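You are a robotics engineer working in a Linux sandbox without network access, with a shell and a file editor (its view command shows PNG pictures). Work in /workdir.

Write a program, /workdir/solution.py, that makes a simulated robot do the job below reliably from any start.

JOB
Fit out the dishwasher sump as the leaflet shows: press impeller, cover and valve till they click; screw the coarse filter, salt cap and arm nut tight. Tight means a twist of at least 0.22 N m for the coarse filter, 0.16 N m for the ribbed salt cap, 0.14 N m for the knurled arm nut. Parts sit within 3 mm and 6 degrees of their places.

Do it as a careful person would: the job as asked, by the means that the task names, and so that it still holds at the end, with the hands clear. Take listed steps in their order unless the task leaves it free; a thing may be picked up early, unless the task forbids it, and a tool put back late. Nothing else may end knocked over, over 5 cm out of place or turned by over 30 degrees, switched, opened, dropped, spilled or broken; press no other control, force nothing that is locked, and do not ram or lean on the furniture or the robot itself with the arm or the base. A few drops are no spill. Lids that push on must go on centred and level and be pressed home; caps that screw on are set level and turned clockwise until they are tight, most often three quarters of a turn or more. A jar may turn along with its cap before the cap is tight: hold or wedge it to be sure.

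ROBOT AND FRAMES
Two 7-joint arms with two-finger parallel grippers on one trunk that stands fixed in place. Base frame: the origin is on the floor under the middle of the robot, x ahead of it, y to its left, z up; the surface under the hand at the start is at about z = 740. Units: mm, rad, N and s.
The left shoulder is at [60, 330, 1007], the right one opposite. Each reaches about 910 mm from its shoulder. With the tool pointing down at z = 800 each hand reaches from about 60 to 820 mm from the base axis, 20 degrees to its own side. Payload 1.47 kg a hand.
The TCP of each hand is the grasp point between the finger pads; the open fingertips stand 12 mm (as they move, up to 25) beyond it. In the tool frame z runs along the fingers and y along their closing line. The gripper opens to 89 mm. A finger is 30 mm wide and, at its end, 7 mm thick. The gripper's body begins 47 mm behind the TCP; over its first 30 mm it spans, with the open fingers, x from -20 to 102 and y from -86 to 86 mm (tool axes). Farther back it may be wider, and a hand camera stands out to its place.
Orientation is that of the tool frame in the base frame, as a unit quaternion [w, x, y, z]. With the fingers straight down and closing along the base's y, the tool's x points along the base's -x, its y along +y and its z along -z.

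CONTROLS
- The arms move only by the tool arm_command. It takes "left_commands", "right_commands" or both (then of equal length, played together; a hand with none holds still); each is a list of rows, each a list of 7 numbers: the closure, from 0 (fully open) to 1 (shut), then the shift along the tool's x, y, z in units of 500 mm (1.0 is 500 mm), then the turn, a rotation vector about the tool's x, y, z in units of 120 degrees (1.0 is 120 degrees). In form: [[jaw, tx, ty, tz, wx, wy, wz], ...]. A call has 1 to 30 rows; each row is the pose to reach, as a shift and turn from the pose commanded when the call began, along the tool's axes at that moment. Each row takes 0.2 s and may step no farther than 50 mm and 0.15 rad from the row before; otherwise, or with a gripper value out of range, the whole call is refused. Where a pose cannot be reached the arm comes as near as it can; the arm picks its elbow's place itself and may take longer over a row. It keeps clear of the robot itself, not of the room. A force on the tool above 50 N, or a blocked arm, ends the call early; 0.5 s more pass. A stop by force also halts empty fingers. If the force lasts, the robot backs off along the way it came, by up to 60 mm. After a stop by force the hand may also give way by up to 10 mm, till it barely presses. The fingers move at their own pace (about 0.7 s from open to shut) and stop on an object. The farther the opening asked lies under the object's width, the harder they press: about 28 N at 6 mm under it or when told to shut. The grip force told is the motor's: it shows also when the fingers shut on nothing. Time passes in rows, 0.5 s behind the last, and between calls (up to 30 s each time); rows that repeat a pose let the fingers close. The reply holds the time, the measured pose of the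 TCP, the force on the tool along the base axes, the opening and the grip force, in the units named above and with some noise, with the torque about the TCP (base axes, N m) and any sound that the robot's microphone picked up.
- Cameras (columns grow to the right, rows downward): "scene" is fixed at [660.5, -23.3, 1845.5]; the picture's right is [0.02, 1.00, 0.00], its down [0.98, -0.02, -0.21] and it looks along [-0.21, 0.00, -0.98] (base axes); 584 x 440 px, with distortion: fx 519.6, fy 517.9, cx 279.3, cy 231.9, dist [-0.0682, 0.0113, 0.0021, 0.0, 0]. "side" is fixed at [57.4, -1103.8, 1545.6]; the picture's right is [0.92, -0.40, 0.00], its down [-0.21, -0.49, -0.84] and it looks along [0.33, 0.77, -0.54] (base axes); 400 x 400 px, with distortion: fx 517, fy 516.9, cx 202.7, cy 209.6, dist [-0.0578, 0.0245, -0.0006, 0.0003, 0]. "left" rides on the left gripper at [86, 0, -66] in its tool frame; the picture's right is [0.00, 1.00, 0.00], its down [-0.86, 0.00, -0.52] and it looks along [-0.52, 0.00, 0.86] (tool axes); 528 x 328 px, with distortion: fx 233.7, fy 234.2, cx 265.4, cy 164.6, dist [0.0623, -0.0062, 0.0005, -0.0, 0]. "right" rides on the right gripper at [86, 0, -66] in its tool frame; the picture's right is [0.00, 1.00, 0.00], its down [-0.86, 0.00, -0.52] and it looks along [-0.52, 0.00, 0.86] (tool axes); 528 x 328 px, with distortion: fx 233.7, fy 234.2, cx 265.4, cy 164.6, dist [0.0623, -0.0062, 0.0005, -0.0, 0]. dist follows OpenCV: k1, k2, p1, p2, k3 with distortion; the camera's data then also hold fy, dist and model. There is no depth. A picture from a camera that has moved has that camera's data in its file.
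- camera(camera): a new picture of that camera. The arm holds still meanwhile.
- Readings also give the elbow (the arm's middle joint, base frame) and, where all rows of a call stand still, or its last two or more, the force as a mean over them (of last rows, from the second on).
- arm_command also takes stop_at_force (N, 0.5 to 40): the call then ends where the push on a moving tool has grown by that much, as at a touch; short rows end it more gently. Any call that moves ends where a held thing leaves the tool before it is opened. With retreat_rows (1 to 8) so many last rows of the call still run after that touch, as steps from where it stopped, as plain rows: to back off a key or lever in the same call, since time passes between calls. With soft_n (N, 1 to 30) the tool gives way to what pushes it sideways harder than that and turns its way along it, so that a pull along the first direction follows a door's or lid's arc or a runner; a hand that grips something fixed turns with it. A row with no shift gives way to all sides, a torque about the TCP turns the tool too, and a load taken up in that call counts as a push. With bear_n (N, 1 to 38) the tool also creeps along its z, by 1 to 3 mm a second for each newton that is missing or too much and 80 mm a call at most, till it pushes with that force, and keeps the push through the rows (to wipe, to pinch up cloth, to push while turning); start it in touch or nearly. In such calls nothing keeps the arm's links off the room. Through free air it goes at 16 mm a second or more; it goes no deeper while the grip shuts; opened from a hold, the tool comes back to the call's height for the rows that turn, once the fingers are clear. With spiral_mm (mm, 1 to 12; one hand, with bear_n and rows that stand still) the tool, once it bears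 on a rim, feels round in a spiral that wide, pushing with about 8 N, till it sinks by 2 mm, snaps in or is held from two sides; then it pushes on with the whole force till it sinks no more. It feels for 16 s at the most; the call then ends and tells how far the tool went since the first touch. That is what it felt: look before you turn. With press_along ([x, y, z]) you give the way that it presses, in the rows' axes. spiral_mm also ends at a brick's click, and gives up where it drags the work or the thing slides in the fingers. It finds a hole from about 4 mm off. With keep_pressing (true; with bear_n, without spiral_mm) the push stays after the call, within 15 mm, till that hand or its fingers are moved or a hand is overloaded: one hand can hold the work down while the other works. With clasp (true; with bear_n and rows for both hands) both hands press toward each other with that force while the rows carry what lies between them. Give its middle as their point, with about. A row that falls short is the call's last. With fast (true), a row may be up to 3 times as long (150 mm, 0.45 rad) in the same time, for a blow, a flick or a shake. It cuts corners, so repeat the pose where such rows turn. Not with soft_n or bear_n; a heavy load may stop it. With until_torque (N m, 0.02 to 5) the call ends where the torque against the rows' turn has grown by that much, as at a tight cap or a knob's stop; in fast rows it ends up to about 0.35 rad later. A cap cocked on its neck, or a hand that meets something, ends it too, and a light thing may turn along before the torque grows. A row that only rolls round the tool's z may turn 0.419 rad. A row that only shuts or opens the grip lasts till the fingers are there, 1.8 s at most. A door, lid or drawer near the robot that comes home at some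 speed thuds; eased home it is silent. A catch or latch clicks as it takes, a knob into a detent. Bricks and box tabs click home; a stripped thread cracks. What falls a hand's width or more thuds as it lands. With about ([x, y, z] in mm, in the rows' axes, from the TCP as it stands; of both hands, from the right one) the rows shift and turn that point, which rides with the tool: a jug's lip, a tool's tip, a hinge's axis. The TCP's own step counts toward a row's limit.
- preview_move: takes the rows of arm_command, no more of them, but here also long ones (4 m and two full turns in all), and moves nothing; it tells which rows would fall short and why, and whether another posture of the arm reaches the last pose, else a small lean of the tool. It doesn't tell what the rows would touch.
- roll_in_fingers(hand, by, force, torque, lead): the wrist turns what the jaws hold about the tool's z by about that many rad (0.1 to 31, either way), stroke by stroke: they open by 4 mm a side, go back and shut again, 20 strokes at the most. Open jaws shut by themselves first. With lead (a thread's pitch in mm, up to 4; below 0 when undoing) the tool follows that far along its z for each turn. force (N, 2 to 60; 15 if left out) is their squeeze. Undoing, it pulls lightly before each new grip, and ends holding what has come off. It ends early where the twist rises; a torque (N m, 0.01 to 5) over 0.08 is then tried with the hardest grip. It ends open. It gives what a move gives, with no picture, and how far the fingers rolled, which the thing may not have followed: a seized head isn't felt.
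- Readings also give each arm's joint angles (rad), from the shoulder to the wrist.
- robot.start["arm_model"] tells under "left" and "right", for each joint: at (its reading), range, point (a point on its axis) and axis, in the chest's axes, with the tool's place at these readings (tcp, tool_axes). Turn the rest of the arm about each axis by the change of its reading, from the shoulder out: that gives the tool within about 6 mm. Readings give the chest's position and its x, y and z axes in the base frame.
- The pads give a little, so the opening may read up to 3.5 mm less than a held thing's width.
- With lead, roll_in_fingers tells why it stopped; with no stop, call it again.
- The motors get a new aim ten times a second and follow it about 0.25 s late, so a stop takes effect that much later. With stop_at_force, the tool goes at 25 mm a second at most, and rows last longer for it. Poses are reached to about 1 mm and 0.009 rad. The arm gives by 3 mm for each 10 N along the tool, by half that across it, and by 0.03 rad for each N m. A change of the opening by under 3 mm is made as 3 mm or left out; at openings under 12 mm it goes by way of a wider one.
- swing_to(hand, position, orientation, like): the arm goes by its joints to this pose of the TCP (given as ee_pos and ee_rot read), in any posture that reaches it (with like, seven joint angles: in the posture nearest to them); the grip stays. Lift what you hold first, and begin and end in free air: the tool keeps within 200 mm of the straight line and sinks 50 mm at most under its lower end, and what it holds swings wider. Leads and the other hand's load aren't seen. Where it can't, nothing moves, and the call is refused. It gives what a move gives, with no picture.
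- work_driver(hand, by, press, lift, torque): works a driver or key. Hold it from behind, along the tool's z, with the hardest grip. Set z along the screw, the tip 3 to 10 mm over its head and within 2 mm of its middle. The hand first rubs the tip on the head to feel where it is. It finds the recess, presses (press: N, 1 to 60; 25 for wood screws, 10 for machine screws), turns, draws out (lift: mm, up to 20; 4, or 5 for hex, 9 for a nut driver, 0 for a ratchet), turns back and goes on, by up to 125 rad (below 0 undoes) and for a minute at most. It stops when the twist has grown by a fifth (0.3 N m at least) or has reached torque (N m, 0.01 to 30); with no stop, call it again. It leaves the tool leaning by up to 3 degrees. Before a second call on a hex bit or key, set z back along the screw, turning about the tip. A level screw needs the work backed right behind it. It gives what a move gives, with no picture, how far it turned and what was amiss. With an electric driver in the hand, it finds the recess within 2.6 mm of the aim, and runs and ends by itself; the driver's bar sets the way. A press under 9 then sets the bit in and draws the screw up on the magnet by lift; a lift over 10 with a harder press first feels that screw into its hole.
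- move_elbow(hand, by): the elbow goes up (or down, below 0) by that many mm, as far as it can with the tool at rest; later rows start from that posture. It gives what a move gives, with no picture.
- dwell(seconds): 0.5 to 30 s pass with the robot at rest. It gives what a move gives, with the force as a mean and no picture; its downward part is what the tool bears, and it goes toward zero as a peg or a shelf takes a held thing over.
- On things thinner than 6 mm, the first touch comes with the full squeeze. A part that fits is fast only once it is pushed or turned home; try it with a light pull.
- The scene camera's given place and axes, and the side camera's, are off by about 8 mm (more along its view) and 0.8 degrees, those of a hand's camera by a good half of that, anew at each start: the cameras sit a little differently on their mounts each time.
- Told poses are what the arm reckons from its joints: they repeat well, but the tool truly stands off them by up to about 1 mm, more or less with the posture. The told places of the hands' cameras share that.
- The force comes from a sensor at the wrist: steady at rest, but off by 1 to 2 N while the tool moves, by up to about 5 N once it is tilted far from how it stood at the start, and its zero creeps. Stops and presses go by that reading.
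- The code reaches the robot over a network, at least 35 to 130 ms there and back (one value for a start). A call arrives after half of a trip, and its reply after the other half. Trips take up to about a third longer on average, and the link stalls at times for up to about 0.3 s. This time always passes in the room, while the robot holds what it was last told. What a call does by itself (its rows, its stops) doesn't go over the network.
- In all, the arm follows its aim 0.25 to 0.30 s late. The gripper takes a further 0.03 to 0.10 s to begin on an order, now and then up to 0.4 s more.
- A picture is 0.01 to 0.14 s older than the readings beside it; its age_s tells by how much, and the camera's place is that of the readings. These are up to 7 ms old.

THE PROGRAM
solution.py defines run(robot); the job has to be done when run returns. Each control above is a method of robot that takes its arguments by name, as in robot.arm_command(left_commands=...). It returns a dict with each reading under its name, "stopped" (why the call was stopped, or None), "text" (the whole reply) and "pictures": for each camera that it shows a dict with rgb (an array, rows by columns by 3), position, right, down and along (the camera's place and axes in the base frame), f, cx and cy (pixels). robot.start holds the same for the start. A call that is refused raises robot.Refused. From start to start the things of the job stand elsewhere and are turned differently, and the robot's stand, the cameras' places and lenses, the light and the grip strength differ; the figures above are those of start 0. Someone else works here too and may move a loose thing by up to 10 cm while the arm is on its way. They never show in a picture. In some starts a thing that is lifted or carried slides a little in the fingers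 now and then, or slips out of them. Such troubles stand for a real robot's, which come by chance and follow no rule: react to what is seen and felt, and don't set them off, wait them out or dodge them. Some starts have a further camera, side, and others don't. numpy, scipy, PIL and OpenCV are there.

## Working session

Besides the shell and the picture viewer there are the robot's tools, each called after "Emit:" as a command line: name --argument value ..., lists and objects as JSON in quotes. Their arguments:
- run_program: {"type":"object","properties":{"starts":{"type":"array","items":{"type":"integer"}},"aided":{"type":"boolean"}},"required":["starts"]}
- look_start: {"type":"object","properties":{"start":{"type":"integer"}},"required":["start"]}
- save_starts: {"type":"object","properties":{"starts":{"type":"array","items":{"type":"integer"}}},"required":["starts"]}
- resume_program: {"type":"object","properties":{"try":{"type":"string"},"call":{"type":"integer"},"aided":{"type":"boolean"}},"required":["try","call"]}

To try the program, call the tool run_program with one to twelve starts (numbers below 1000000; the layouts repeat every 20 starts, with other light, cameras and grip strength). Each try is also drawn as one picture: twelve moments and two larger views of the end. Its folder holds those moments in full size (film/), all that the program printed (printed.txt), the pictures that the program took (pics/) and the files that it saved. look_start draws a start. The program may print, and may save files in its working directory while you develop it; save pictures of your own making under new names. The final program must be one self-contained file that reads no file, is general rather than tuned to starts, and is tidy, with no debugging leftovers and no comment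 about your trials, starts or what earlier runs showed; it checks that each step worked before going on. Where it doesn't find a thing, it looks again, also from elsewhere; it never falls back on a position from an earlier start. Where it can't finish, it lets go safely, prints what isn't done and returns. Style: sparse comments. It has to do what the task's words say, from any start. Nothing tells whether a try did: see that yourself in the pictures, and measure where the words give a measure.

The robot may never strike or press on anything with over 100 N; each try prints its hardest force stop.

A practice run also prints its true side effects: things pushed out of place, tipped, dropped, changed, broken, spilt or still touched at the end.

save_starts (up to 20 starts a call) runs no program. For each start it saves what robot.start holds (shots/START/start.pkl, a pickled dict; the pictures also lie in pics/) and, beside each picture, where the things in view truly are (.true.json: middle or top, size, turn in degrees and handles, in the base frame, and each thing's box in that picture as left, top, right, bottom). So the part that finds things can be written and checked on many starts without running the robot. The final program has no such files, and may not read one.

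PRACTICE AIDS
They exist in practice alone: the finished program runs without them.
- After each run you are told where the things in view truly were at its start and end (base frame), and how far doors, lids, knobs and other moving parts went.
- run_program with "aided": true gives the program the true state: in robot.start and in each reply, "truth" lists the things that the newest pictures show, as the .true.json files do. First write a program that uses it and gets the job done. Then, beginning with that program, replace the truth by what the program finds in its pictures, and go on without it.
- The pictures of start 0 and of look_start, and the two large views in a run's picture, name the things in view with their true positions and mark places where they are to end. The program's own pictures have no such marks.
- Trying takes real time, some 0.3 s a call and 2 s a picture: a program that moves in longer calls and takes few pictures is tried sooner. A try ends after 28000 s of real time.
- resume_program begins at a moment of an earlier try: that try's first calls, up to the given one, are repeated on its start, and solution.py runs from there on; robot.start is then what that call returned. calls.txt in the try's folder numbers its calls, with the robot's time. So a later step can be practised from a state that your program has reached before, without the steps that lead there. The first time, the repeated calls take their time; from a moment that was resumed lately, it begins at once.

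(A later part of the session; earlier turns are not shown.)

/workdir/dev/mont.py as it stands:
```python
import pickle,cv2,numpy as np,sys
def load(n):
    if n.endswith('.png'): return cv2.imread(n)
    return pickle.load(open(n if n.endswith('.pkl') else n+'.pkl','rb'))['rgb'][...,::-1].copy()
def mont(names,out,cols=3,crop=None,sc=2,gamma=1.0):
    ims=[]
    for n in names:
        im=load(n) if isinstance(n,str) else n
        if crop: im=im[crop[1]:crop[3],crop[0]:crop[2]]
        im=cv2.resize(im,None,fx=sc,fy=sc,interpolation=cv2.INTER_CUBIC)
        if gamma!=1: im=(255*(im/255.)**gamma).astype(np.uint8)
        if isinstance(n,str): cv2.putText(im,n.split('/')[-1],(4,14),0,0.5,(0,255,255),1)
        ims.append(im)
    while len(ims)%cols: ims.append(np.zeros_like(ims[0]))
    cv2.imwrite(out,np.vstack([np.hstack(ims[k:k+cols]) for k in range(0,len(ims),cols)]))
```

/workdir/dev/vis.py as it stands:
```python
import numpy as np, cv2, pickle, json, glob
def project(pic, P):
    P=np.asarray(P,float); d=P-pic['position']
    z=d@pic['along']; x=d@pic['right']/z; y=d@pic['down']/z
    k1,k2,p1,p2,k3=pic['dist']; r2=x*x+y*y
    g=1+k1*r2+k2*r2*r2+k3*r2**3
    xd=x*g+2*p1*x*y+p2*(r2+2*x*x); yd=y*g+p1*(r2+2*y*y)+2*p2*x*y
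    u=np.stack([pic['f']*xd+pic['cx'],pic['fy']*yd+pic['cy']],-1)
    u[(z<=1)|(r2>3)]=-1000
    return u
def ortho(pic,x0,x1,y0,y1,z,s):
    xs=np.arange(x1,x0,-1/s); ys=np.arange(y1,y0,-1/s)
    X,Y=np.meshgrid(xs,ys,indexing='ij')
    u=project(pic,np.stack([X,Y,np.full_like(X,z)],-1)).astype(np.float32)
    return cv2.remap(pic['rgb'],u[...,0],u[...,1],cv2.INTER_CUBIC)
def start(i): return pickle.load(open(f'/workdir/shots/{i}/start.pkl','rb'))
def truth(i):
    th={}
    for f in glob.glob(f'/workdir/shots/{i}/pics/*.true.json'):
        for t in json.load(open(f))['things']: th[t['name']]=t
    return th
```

View /tmp/a1.png

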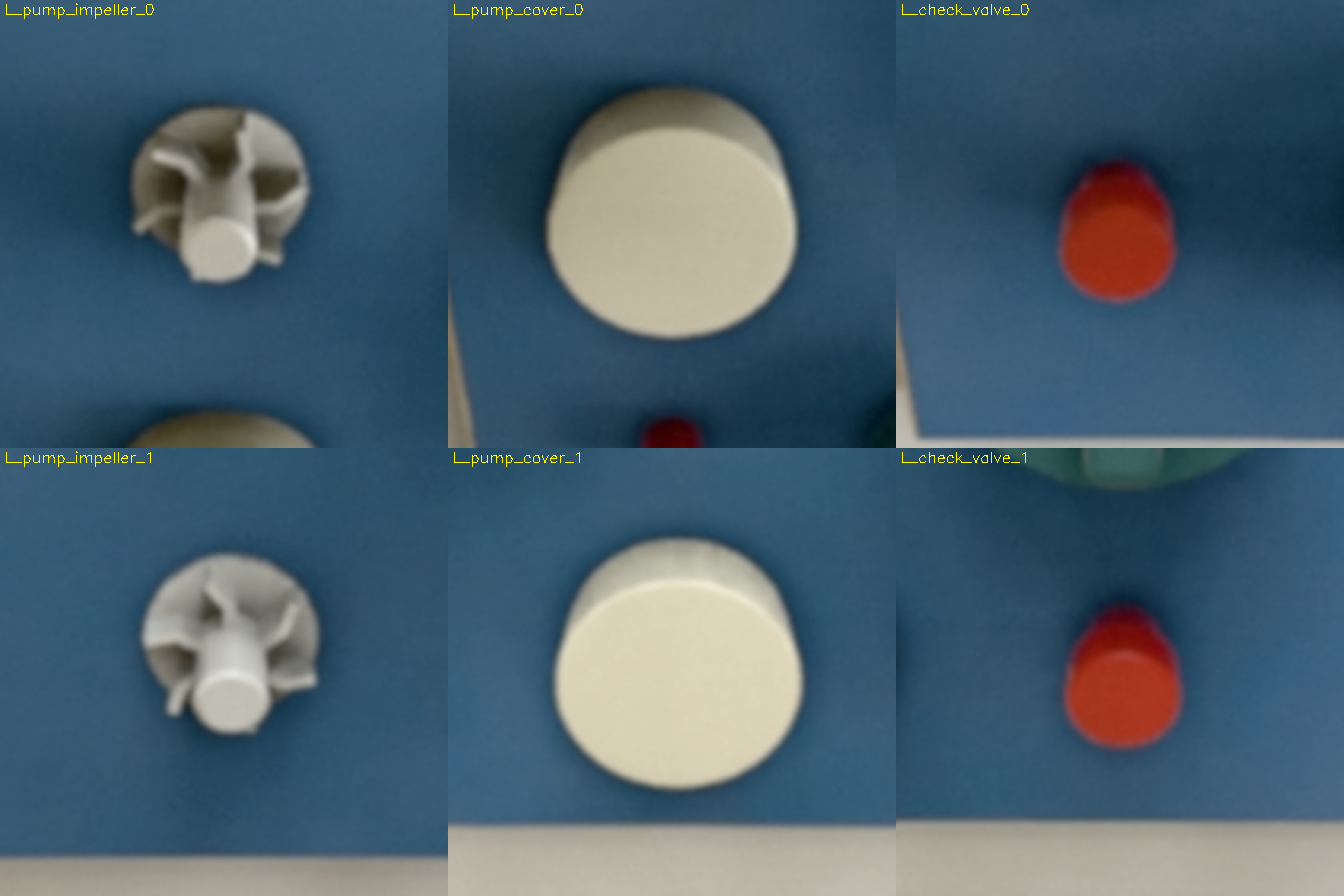

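View /tmp/b1.png

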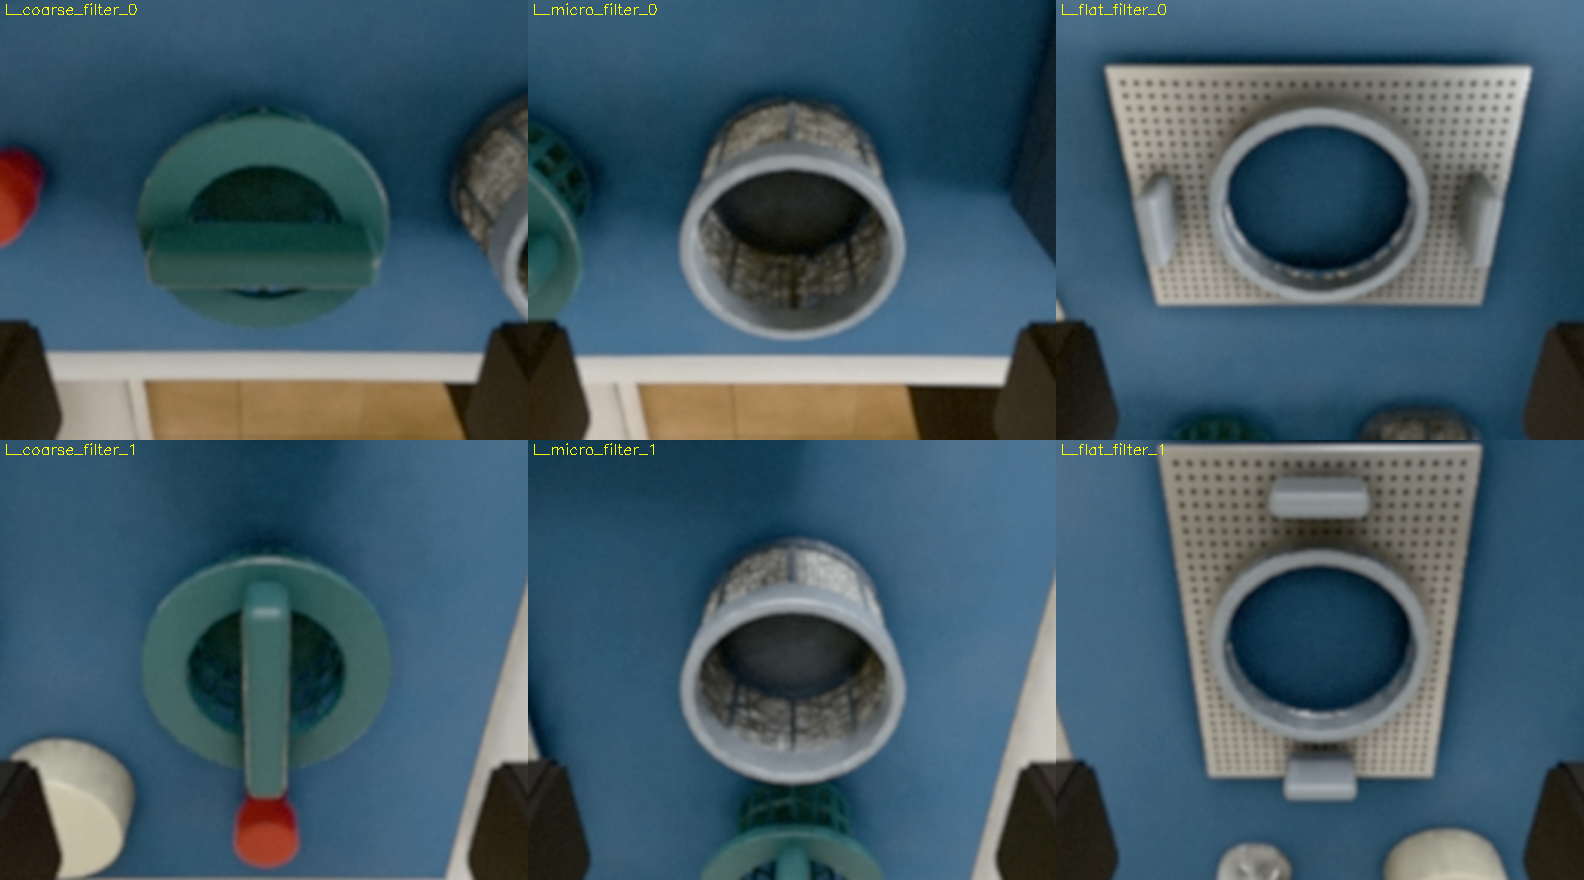

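View /tmp/c1.png

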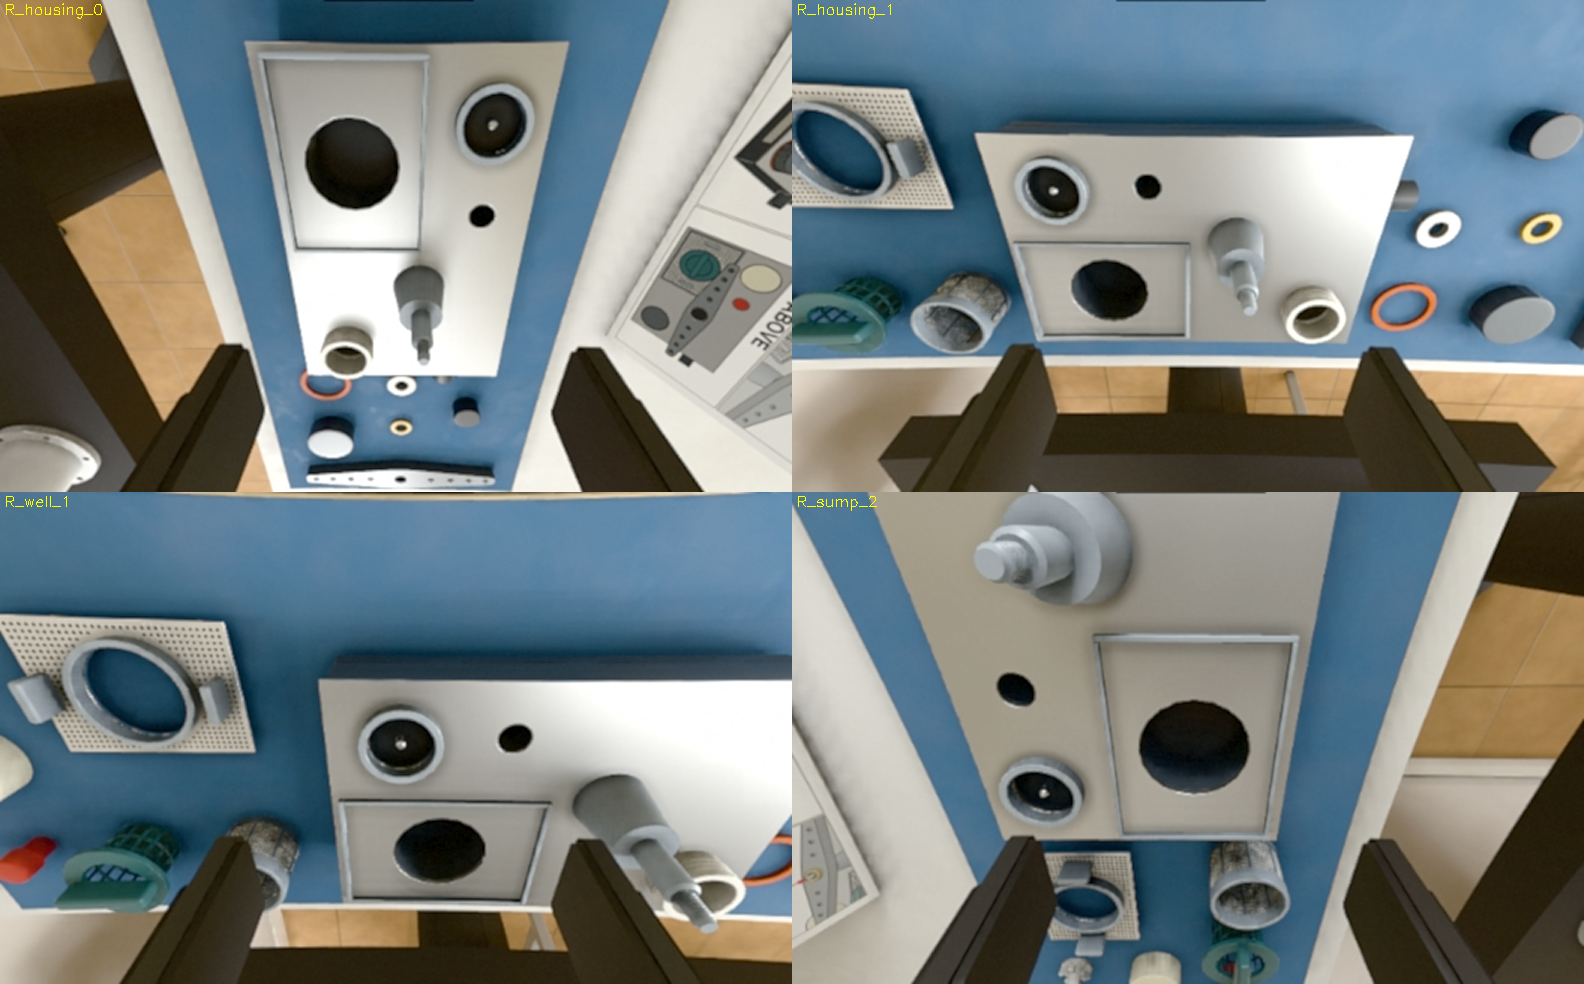

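```bash
cd /workdir/runs/004_start14; python3 -c "
import sys; sys.path.insert(0,'/workdir/dev')
from mont import *
mont(['R_seal_ring_0','R_bearing_ring_0','R_knurled_arm_nut_0','R_thrust_washer_0','R_ribbed_salt_cap_0','R_salt_1'],'/tmp/a2.png',3,(195,95,335,235),2.6,0.7)
mont(['R_short_spray_arm_0','R_tower_1'],'/tmp/b2.png',2,None,1.6,0.8)
"
```

```text
(no output)
```

View /tmp/a2.png

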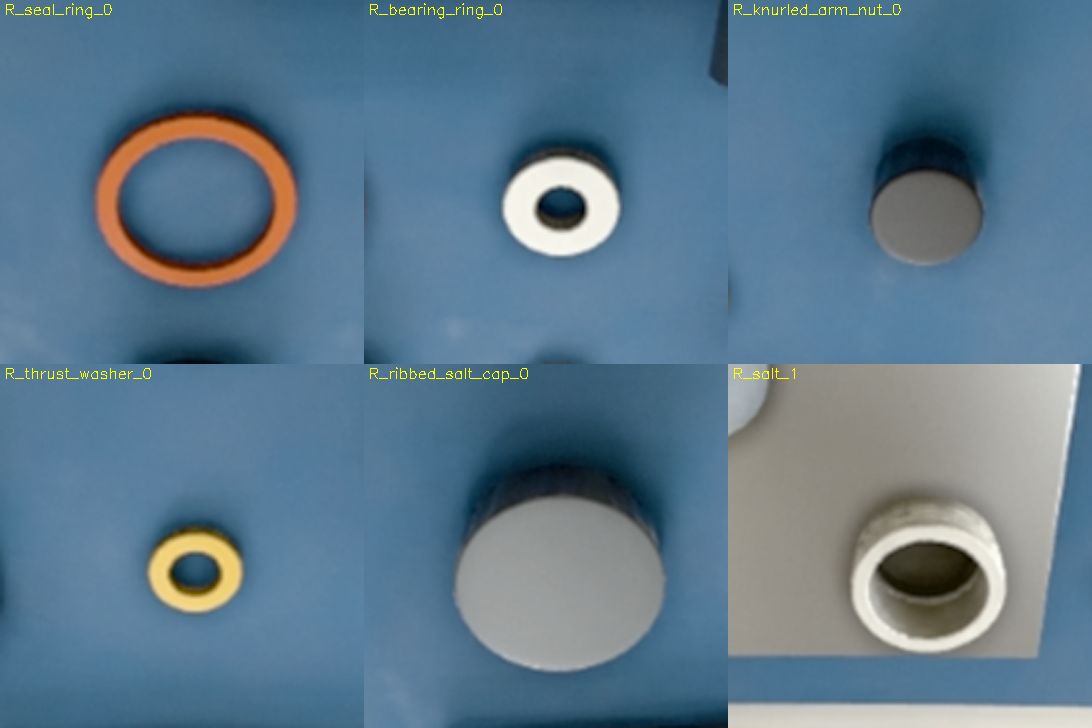

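View /tmp/b2.png

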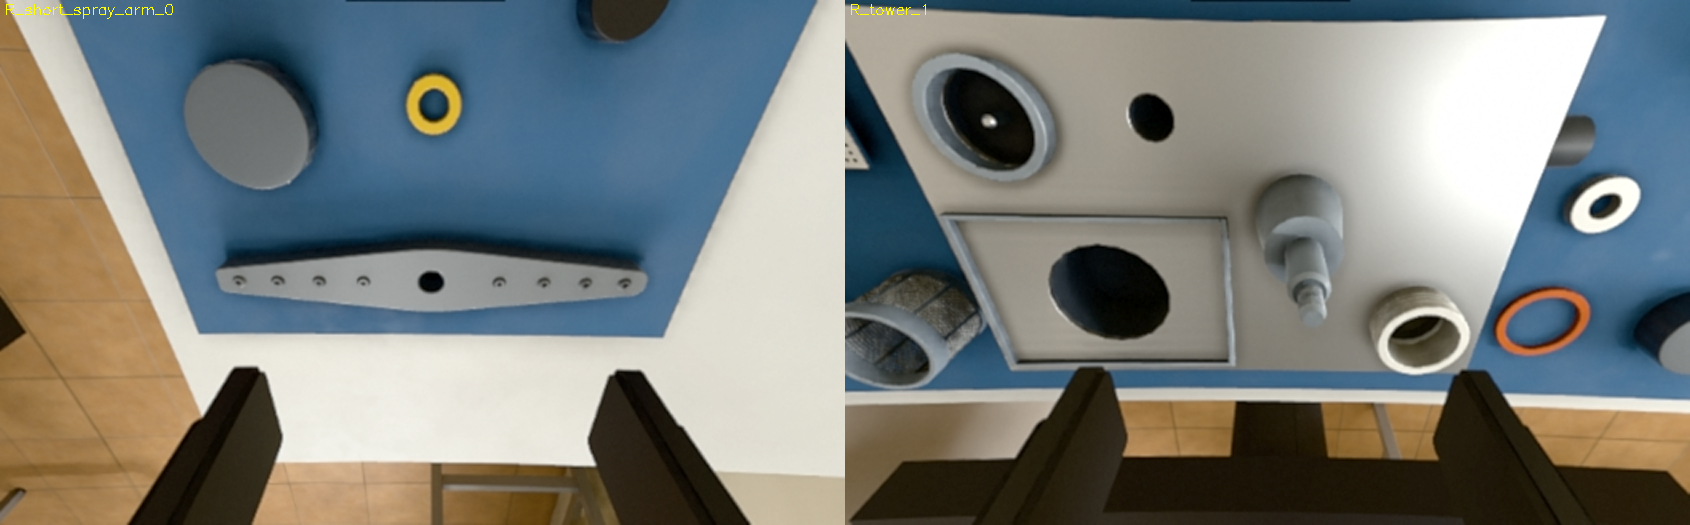

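```bash
cd /workdir/dev; cat >> vis.py <<'EOF'
def ray(pic,u):
    u=np.asarray(u,float).reshape(-1,1,2)
    K=np.array([[pic['f'],0,pic['cx']],[0,pic['fy'],pic['cy']],[0,0,1]])
    n=cv2.undistortPoints(u,K,np.array(pic['dist'],float)).reshape(-1,2)
    d=n[:,:1]*pic['right']+n[:,1:]*pic['down']+pic['along']
    return d/np.linalg.norm(d,axis=1,keepdims=True)
def tri(obs):
    A=np.zeros((3,3));b=np.zeros(3)
    for pic,u in obs:
        d=ray(pic,u)[0];M=np.eye(3)-np.outer(d,d);A+=M;b+=M@pic['position']
    return np.linalg.solve(A,b)
def P(run,n): return pickle.load(open(glob.glob(f'/workdir/runs/{run}_*')[0]+f'/{n}.pkl','rb'))
EOF
python3 -c "
from vis import *
h0,h1,w1,s2=[P('004',n) for n in ['R_housing_0','R_housing_1','R_well_1','R_sump_2']]
def T(n,a,b,c=None,d=None):
    o=[(h0,np.array(a)/1.5),(h1,(np.array(b)-[792,0])/1.5)]
    if c: o.append((w1,(np.array(c)-[0,492])/1.5))
    if d: o.append((s2,(np.array(d)-[792,492])/1.5))
    print(n,(tri(o)-[538,35,0]).round(1))
T('shaft',(492,125),(1053,190),(401,745),(1044,792))
T('well',(495,124),(1051,190),(400,744),(1041,791))
T('valve',(481,216),(1148,186),(514,738),(1016,690))
T('sump',(352,162),(1109,290),(439,851),(1195,746))
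T('tower',(424,358),(1251,309),(709,926),(992,561))
T('salt',(347,356),(1315,319))
T('c1',(568,43),(976,133),(319,680))
T('c2',(497,375),(1413,136))
T('rim1',(429,56),(1015,243),(340,801),(1119,835))
T('rim2',(421,250),(1191,243),(550,803),(1094,635))
T('rim3',(297,249),(1188,338),(527,902),(1299,636))
print(h0['position'],h0['ee_pos'],h0['ee_rot'].T@(h0['position']-h0['ee_pos']),h0['ee_rot'].T@np.array([h0['right'],h0['down'],h0['along']]).T)
for p in (h1,w1,s2): print(p['ee_rot'].T@(p['position']-p['ee_pos']),p['ee_rot'].T@p['along'],p['age_s'],p['dist'],p['cx'],p['cy'])
"
```

```text
shaft [ 49.7  87.3 825.3]
well [ 50.8  87.7 825.8]
valve [ 51.7  28.3 821.4]
sump [-33.7  62.5 819.4]
tower [ 11.2 -31.1 892.2]
salt [-43.5 -92.2 837.6]
c1 [ 84.6 124.7 823.4]
c2 [  85.  -126.2  827.1]
rim1 [ 11.7 121.1 825. ]
rim2 [ 10.9   1.6 823.8]
rim3 [-76.    1.8 826.7]
[ 538.6  168.3 1035.8] [538.6  82.  969.5] [ 86.20539459  -0.52558235 -66.42088306] [[ 7.31383758e-04 -8.57028516e-01 -5.15293688e-01]
 [ 1.00000948e+00  5.34290516e-04  6.94059448e-04]
 [-3.42333688e-04 -5.15290081e-01  8.56937561e-01]]
[ 85.8998972    0.20279979 -65.4998972 ] [-5.16802054e-01 -3.46004108e-04  8.56202054e-01] 0.024 [ 0.0623 -0.0062  0.0005 -0.      0.    ] 265.4 164.6
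[ 86.13033935   0.74426068 -66.22786966] [-0.51701304 -0.00106463  0.85606769] 0.056 [ 0.0623 -0.0062  0.0005 -0.      0.    ] 265.4 164.6
[ 86.69490838   0.2611967  -66.17805254] [-5.17914938e-01 -2.26095903e-04  8.55470517e-01] 0.033 [ 0.0623 -0.0062  0.0005 -0.      0.    ] 265.4 164.6
```

```bash
cd /workdir/dev; cat > model_fit.py <<'EOF'
from vis import *
from scipy.optimize import least_squares
from scipy.spatial.transform import Rotation as Rot
from scipy.ndimage import gaussian_filter1d
import os,sys
def corr(pic,m):
    R=np.array([pic['right'],pic['down'],pic['along']]).T
    R2=R@Rot.from_rotvec(m[3:6]/100).as_matrix()
    q=dict(pic); q['position']=pic['position']+R@m[:3]; q['right'],q['down'],q['along']=R2.T
    return q
def circ(c,r,z,n=48):
    a=np.arange(n)*2*np.pi/n
    return np.c_[c[0]+r*np.cos(a),c[1]+r*np.sin(a),np.full(n,z)],np.c_[-np.sin(a),np.cos(a),0*a]
def line(a,b,n=20):
    a,b=np.array(a,float),np.array(b,float);t=(np.arange(n)+.5)/n
    return a+t[:,None]*(b-a),np.tile((b-a)/np.linalg.norm(b-a),(n,1))
def edges(pic,Pt,T,w):
    u=project(pic,Pt);d=project(pic,Pt+T*.5)-u;n=np.c_[d[:,1],-d[:,0]];n/=np.linalg.norm(n,axis=1,keepdims=True)+1e-9
    t=np.arange(-w-2,w+2.01,.5);S=(u[:,None]+t[None,:,None]*n[:,None]).astype(np.float32)
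    pr=cv2.remap(pic['rgb'].astype(np.float32),S[...,0],S[...,1],cv2.INTER_CUBIC)
    g=np.linalg.norm(gaussian_filter1d(pr,1.0,axis=1,order=1),axis=2)*2
    pk=np.zeros_like(g);pk[:,4:-4]=np.where((g[:,4:-4]>=g[:,3:-5])&(g[:,4:-4]>g[:,5:-3]),np.sqrt(g[:,4:-4]),0)*np.exp(-.5*(t[4:-4]/w)**2*2)
    k=np.clip(pk.argmax(1),1,len(t)-2);i=np.arange(len(u));a,b,c=g[i,k-1],g[i,k],g[i,k+1]
    off=t[k]+.25*(a-c)/np.minimum(a-2*b+c,-1e-6)
    H,W=pic['rgb'].shape[:2]
    ok=(b>6)&(pk.max(1)>0)&(u[:,0]>5)&(u[:,0]<W-5)&(u[:,1]>5)&(u[:,1]<H-5)&~((u[:,1]>222)&(np.abs(np.abs(u[:,0]-265)-125-(u[:,1]-230)*.35)<35+(u[:,1]-230)*.3))
    return u+off[:,None]*n,n,ok
def fit(pics,curves,par,free,ws=(6,4,3,2,2),m=np.zeros(6),fixm=False,sel=None):
    x=np.r_[m,[par[k] for k in free]].astype(float)
    def unpack(x): p=dict(par);p.update(zip(free,x[6:]));return p
    for w in ws:
        cs=curves(unpack(x));Pt=np.vstack([c[0] for c in cs]);T=np.vstack([c[1] for c in cs])
        obs=[edges(corr(p,x[:6]),Pt,T,w) for p in pics]
        obs=[(e,n,ok&(np.linalg.norm(Pt-p['position'],axis=1)<330)) for (e,n,ok),p in zip(obs,pics)]
        def res(x):
            Pt=np.vstack([c[0] for c in curves(unpack(x))])
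            return np.concatenate([((project(corr(p,x[:6]),Pt[ok])-e[ok])*n[ok]).sum(1) for p,(e,n,ok) in zip(pics,obs)]+[(x[:6]-m)*(100 if fixm else .01)])
        r=least_squares(res,x,loss='cauchy',f_scale=w/6,max_nfev=15);x=r.x
        print(w,np.median(np.abs(r.fun)).round(3),x[:6].round(2))
    return x[:6],unpack(x)
def draw(pic,m,cs,sc=3):
    im=cv2.resize(pic['rgb'][...,::-1],None,fx=sc,fy=sc,interpolation=cv2.INTER_CUBIC)
    for Pt,T in cs:
        for u in project(corr(pic,m),Pt): cv2.circle(im,tuple(int(round(v)) for v in (u+.5)*sc-.5),1,(0,0,255),-1)
    return im
if __name__=='__main__':
    names=[os.path.basename(f)[:-4] for f in glob.glob('/workdir/runs/004_start14/R_*.pkl')]
    pics=[P('004',n) for n in names]
    par=dict(z=762,sr=28,si=22,br=16,bi=7,wr=13,wi=7,cr=27,nr=15,ox=0,oy=0)
    def cv(p):
        o=np.array([p['ox'],p['oy']])
        return [circ(o+(453,-165),p['sr'],p['z']+4),circ(o+(453,-165),p['si'],p['z']+4),circ(o+(538,-165),p['br'],p['z']+7),circ(o+(538,-165),p['bi'],p['z']+7),circ(o+(538,-245),p['wr'],p['z']+4),circ(o+(538,-245),p['wi'],p['z']+4),circ(o+(453,-255),p['cr'],p['z']+19),circ(o+(613,-205),p['nr'],p['z']+18)]
    m,p=fit(pics,cv,par,[],ws=(9,6,4))
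    m,p=fit(pics,cv,par,[k for k in par if k!='z'],ws=(3,2,2),m=m)
    print({k:round(float(v),2) for k,v in p.items()})
    np.save('m14R.npy',m)
    pics=[corr(P('004',n),m) for n in ['R_housing_0','R_housing_1','R_well_1','R_sump_2']]
    h0,h1,w1,s2=pics
    def T(n,a,b,c=None,d=None):
        o=[(h0,np.array(a)/1.5),(h1,(np.array(b)-[792,0])/1.5)]
        if c: o.append((w1,(np.array(c)-[0,492])/1.5))
        if d: o.append((s2,(np.array(d)-[792,492])/1.5))
        print(n,(tri(o)-[538,35,0]).round(1))
    T('shaft',(492,125),(1053,190),(401,745),(1044,792))
    T('well',(495,124),(1051,190),(400,744),(1041,791))
    T('valve',(481,216),(1148,186),(514,738),(1016,690))
    T('sump',(352,162),(1109,290),(439,851),(1195,746))
    T('tower',(424,358),(1251,309),(709,926),(992,561))
    T('salt',(347,356),(1315,319))
    T('c1',(568,43),(976,133),(319,680))
    T('c2',(497,375),(1413,136))
    T('rim1',(429,56),(1015,243),(340,801),(1119,835))
    T('rim2',(421,250),(1191,243),(550,803),(1094,635))
    T('rim3',(297,249),(1188,338),(527,902),(1299,636))
EOF
python3 model_fit.py
```

```text
9 2.245 [-5.34 -3.51  1.15 -0.04  1.58  0.67]
6 0.795 [-4.42 -4.72  3.84  0.29  0.69 -0.28]
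4 0.346 [-3.15 -4.5   4.9   0.65 -0.08 -0.7 ]
3 0.223 [-2.95 -4.25  5.03  0.7  -0.12 -0.73]
2 0.216 [-2.96 -4.25  5.04  0.71 -0.12 -0.74]
2 0.215 [-2.96 -4.26  5.04  0.7  -0.12 -0.74]
{'z': 762.0, 'sr': 28.01, 'si': 22.24, 'br': 16.03, 'bi': 7.4, 'wr': 13.02, 'wi': 7.44, 'cr': 26.91, 'nr': 14.59, 'ox': -0.09, 'oy': -0.3}
shaft [ 50.5  89.8 815.7]
well [ 51.6  90.2 816.2]
valve [ 52.7  30.  811.7]
sump [-34.1  64.5 809. ]
tower [ 11.9 -30.3 883.6]
salt [-46.  -92.6 825.4]
c1 [ 84.3 129.3 811.8]
c2 [  85.4 -128.3  812.4]
rim1 [ 11.8 124.1 815.2]
rim2 [ 11.6   2.7 813.6]
rim3 [-77.3   2.5 815.2]
```

```bash
cd /workdir/dev; cat > hfit.py <<'EOF'
from model_fit import *
names=[os.path.basename(f)[:-4] for f in glob.glob('/workdir/runs/004_start14/R_*.pkl')]
pics=[P('004',n) for n in names]; m=np.load('m14R.npy')
par=dict(z=812,hx=85,hy=130,ox=0,oy=0,sx=-34,sy=64,sr=29,vx=52,vy=30,vr=8.5,wx=52,wy=90,wo=23,wi=18,wz=818,nx=-46,ny=-92,no=21,ni=16,nz=826,tx=12,ty=-30,tr=4.5,tz=885,t2r=7,t2z=872,t1r=16,t1z=847,t0r=20)
def cv(p):
    o=np.array([538+p['ox'],35+p['oy']]);z=p['z']
    c=[np.r_[o+(a*p['hx'],b*p['hy']),z] for a,b in((1,1),(1,-1),(-1,-1),(-1,1))]
    L=[line(c[i],c[(i+1)%4]) for i in range(4)]
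    L+=[circ(o+(p['sx'],p['sy']),p['sr'],z),circ(o+(p['vx'],p['vy']),p['vr'],z,24)]
    L+=[circ(o+(p['wx'],p['wy']),p[k],p['wz']) for k in('wo','wi')]
    L+=[circ(o+(p['nx'],p['ny']),p[k],p['nz']) for k in('no','ni')]
    t=o+(p['tx'],p['ty'])
    L+=[circ(t,p['tr'],p['tz'],16),circ(t,p['t2r'],p['t2z'],16),circ(t,p['t1r'],p['t1z'],32),circ(t,p['t0r'],z,32)]
    L+=[circ((453,-165),28,766),circ((453,-165),22.25,766),circ((538,-165),16,769),circ((538,-245),13,766)]
    return L
m,p=fit(pics,cv,par,list(par),ws=(4,3,2,2,1.5),m=m)
print({k:round(float(v),2) for k,v in p.items()})
a=draw(P('004','R_tower_1'),m,cv(p))[60:760,100:1300]; b=draw(P('004','R_sump_2'),m,cv(p))[0:700,250:1100]
cv2.imwrite('/tmp/a3.png',np.hstack([a,b]))
EOF
python3 hfit.py
```

```text
4 0.302 [-3.04 -4.45  5.11  0.71 -0.12 -0.73]
3 0.264 [-3.04 -4.49  5.15  0.69 -0.12 -0.74]
2 0.246 [-3.04 -4.5   5.18  0.68 -0.12 -0.76]
2 0.247 [-3.05 -4.51  5.18  0.67 -0.12 -0.76]
1.5 0.245 [-3.04 -4.51  5.19  0.67 -0.12 -0.76]
{'z': 811.67, 'hx': 85.05, 'hy': 130.23, 'ox': -0.23, 'oy': 0.03, 'sx': -32.96, 'sy': 64.0, 'sr': 29.53, 'vx': 52.99, 'vy': 29.95, 'vr': 8.71, 'wx': 51.02, 'wy': 89.87, 'wo': 21.93, 'wi': 17.82, 'wz': 819.46, 'nx': -45.95, 'ny': -92.29, 'no': 21.5, 'ni': 16.87, 'nz': 829.58, 'tx': 12.09, 'ty': -29.96, 'tr': 3.58, 'tz': 884.18, 't2r': 7.01, 't2z': 870.6, 't1r': 14.95, 't1z': 845.86, 't0r': 19.81}
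```

View /tmp/a3.png

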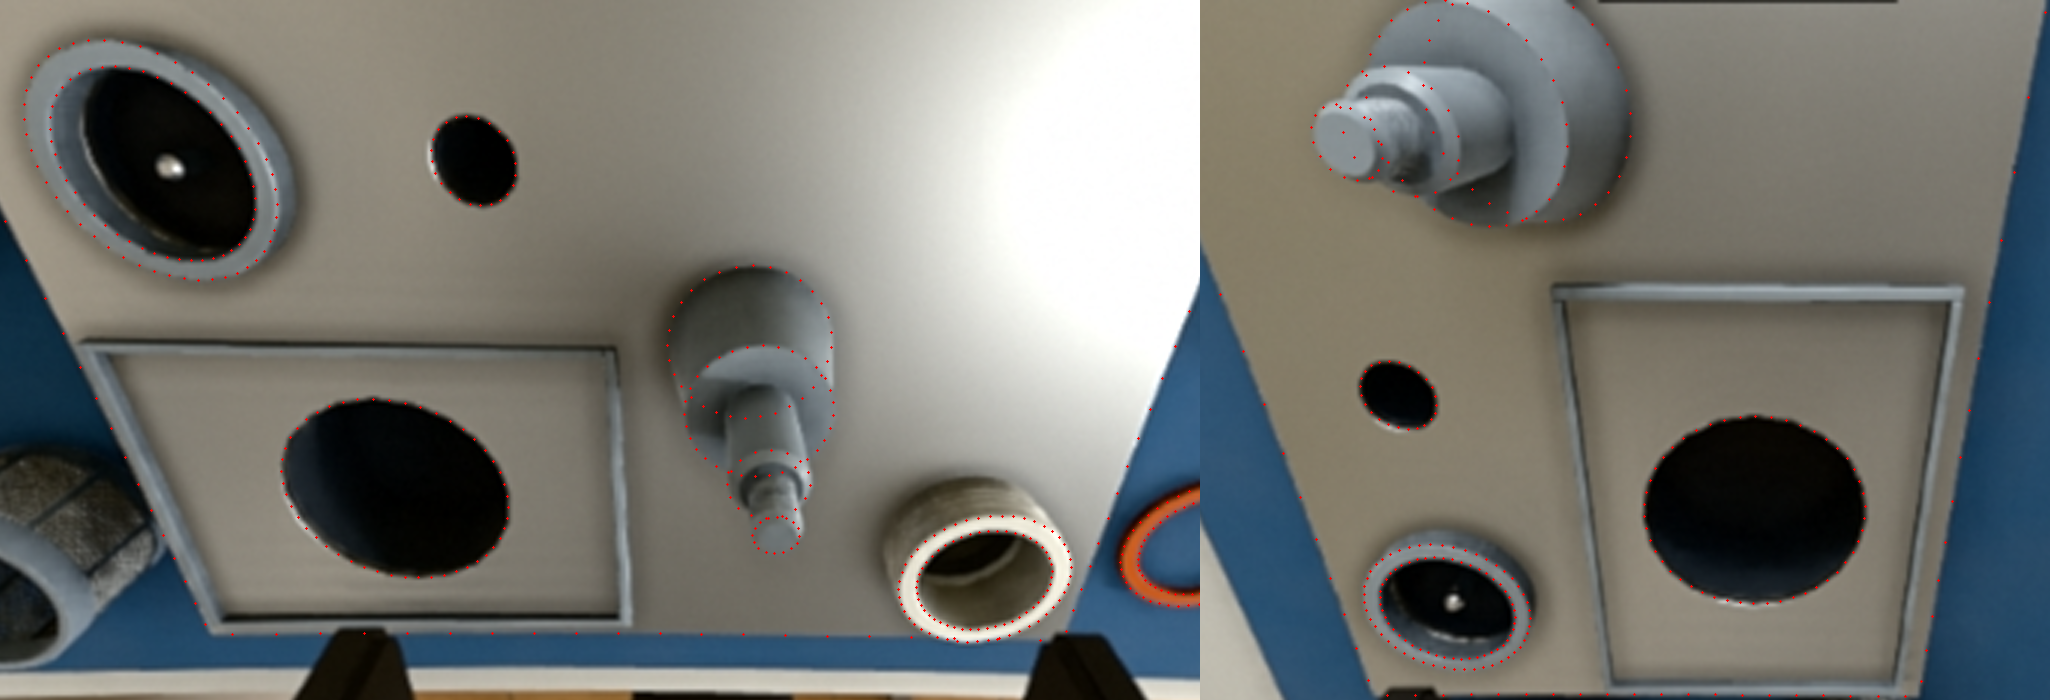

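```bash
cd /workdir/dev
cat > lfit.py <<'EOF'
from model_fit import *
names=[os.path.basename(f)[:-4] for f in glob.glob('/workdir/runs/004_start14/L_*.pkl')]
pics=[P('004',n) for n in names]
par=dict(cr=26,cz=784,vr=11.5,vz=791,mo=28.5,mi=24,mz=808,fz=772,fx=42,fy=58,ko=34,ki=29,kz=782,gr=33,gi=21,gz=802,ir=15,iz=764,hr=5.5,hz=786,ox=0,oy=0)
def cv1(p):
    o=np.array([p['ox'],p['oy']])
    L=[circ(o+(543,405),p['cr'],p['cz']),circ(o+(463,405),p['vr'],p['vz'],24),circ(o+(463,235),p['mo'],p['mz'])]
    c=[np.r_[o+(598+a*p['fx'],280+b*p['fy']),p['fz']] for a,b in((1,1),(1,-1),(-1,-1),(-1,1))]
    return L+[line(c[i],c[(i+1)%4]) for i in range(4)]
def cv(p):
    o=np.array([p['ox'],p['oy']])
    return cv1(p)+[circ(o+(463,235),p['mi'],p['mz']),circ(o+(598,280),p['ko'],p['kz']),circ(o+(598,280),p['ki'],p['kz']),circ(o+(463,325),p['gr'],p['gz']),circ(o+(463,325),p['gi'],p['gz']),circ(o+(628,405),p['ir'],p['iz'],24),circ(o+(628,405),p['hr'],p['hz'],16)]
m,p=fit(pics,cv1,par,[],ws=(9,6,4))
m,p=fit(pics,cv1,p,['fz','fx','fy','cr','vr','mo'],ws=(3,2),m=m)
m,p=fit(pics,cv,p,[k for k in par if k not in('cz',)],ws=(5,3,2,2,1.5),m=m)
np.save('m14L.npy',m)
print({k:round(float(v),2) for k,v in p.items()})
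cv2.imwrite('/tmp/a4.png',np.hstack([draw(P('004','L_flat_filter_1'),m,cv(p))[150:950,450:1200],draw(P('004','L_check_valve_0'),m,cv(p))[0:800,600:1584]]))
names=[os.path.basename(f)[:-4] for f in glob.glob('/workdir/runs/004_start14/R_*.pkl')]
pics=[P('004',n) for n in names]; m=np.load('m14R.npy')
par=dict(ox=0,oy=0,rx=45,ry=61,rz=815,ri=2,az=774,ar=7.5,w0=21,w1=9,l=125)
def cv(p):
    o=np.array([538-33+p['ox'],35+64+p['oy']]);L=[]
    for d in (0,p['ri']):
        c=[np.r_[o+(a*(p['rx']-d),b*(p['ry']-d)),p['rz']] for a,b in((1,1),(1,-1),(-1,-1),(-1,1))]
        L+=[line(c[i],c[(i+1)%4]) for i in range(4)]
    L+=[circ((538,-340),p['ar'],p['az'],24)]
    for a in(1,-1):
        for b in (1,-1): L+=[line((538+a*15,-340+b*p['w0'],p['az']),(538+a*115,-340+b*p['w1'],p['az']))]
        L+=[line((538+a*p['l'],-344,p['az']),(538+a*p['l'],-336,p['az']),5)]
    return L
m,p=fit(pics,cv,par,list(par),ws=(3,2,1.5,1),m=m,fixm=True)
print({k:round(float(v),2) for k,v in p.items()})
cv2.imwrite('/tmp/a5.png',np.hstack([draw(P('004','R_short_spray_arm_0'),m,cv(p))[380:680,350:1300],draw(P('004','R_sump_2'),m,cv(p))[250:550,580:1100]]))
EOF
python3 lfit.py
```

```text
9 0.692 [ 0.54  1.37  0.81 -0.26  0.01 -0.2 ]
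6 0.593 [ 0.67  1.54  0.8  -0.24 -0.04 -0.18]
4 0.541 [ 0.85  1.64  0.78 -0.21 -0.14 -0.18]
3 0.442 [ 0.47  1.85  1.09 -0.23  0.02 -0.22]
2 0.375 [ 0.22  1.83  1.13 -0.25  0.15 -0.29]
5 0.349 [ 0.08  2.06  1.08 -0.16  0.05 -0.29]
3 0.327 [ 0.13  2.05  1.1  -0.16  0.01 -0.3 ]
2 0.317 [ 0.15  2.04  1.11 -0.17 -0.   -0.31]
2 0.315 [ 0.16  2.05  1.1  -0.16 -0.01 -0.31]
1.5 0.31 [ 0.17  2.03  1.13 -0.18 -0.02 -0.31]
{'cr': 26.04, 'cz': 784.0, 'vr': 11.52, 'vz': 790.3, 'mo': 28.82, 'mi': 25.4, 'mz': 807.99, 'fz': 772.96, 'fx': 42.22, 'fy': 58.53, 'ko': 33.48, 'ki': 29.3, 'kz': 781.77, 'gr': 33.08, 'gi': 21.02, 'gz': 802.11, 'ir': 16.28, 'iz': 764.82, 'hr': 6.24, 'hz': 785.83, 'ox': 0.29, 'oy': 0.66}
3 0.428 [-3.04 -4.27  4.77  0.61 -0.12 -0.74]
2 0.324 [ -3.11   7.18 -14.51   0.56  -0.12  -0.74]
1.5 0.275 [-3.17  4.07 -9.31  0.6  -0.12 -0.74]
1 0.232 [-3.22 -4.26  4.56  0.64 -0.12 -0.74]
{'ox': -0.39, 'oy': -0.19, 'rx': 45.38, 'ry': 61.74, 'rz': 816.14, 'ri': 2.74, 'az': 776.28, 'ar': 7.82, 'w0': 20.88, 'w1': 8.89, 'l': 124.66}
```

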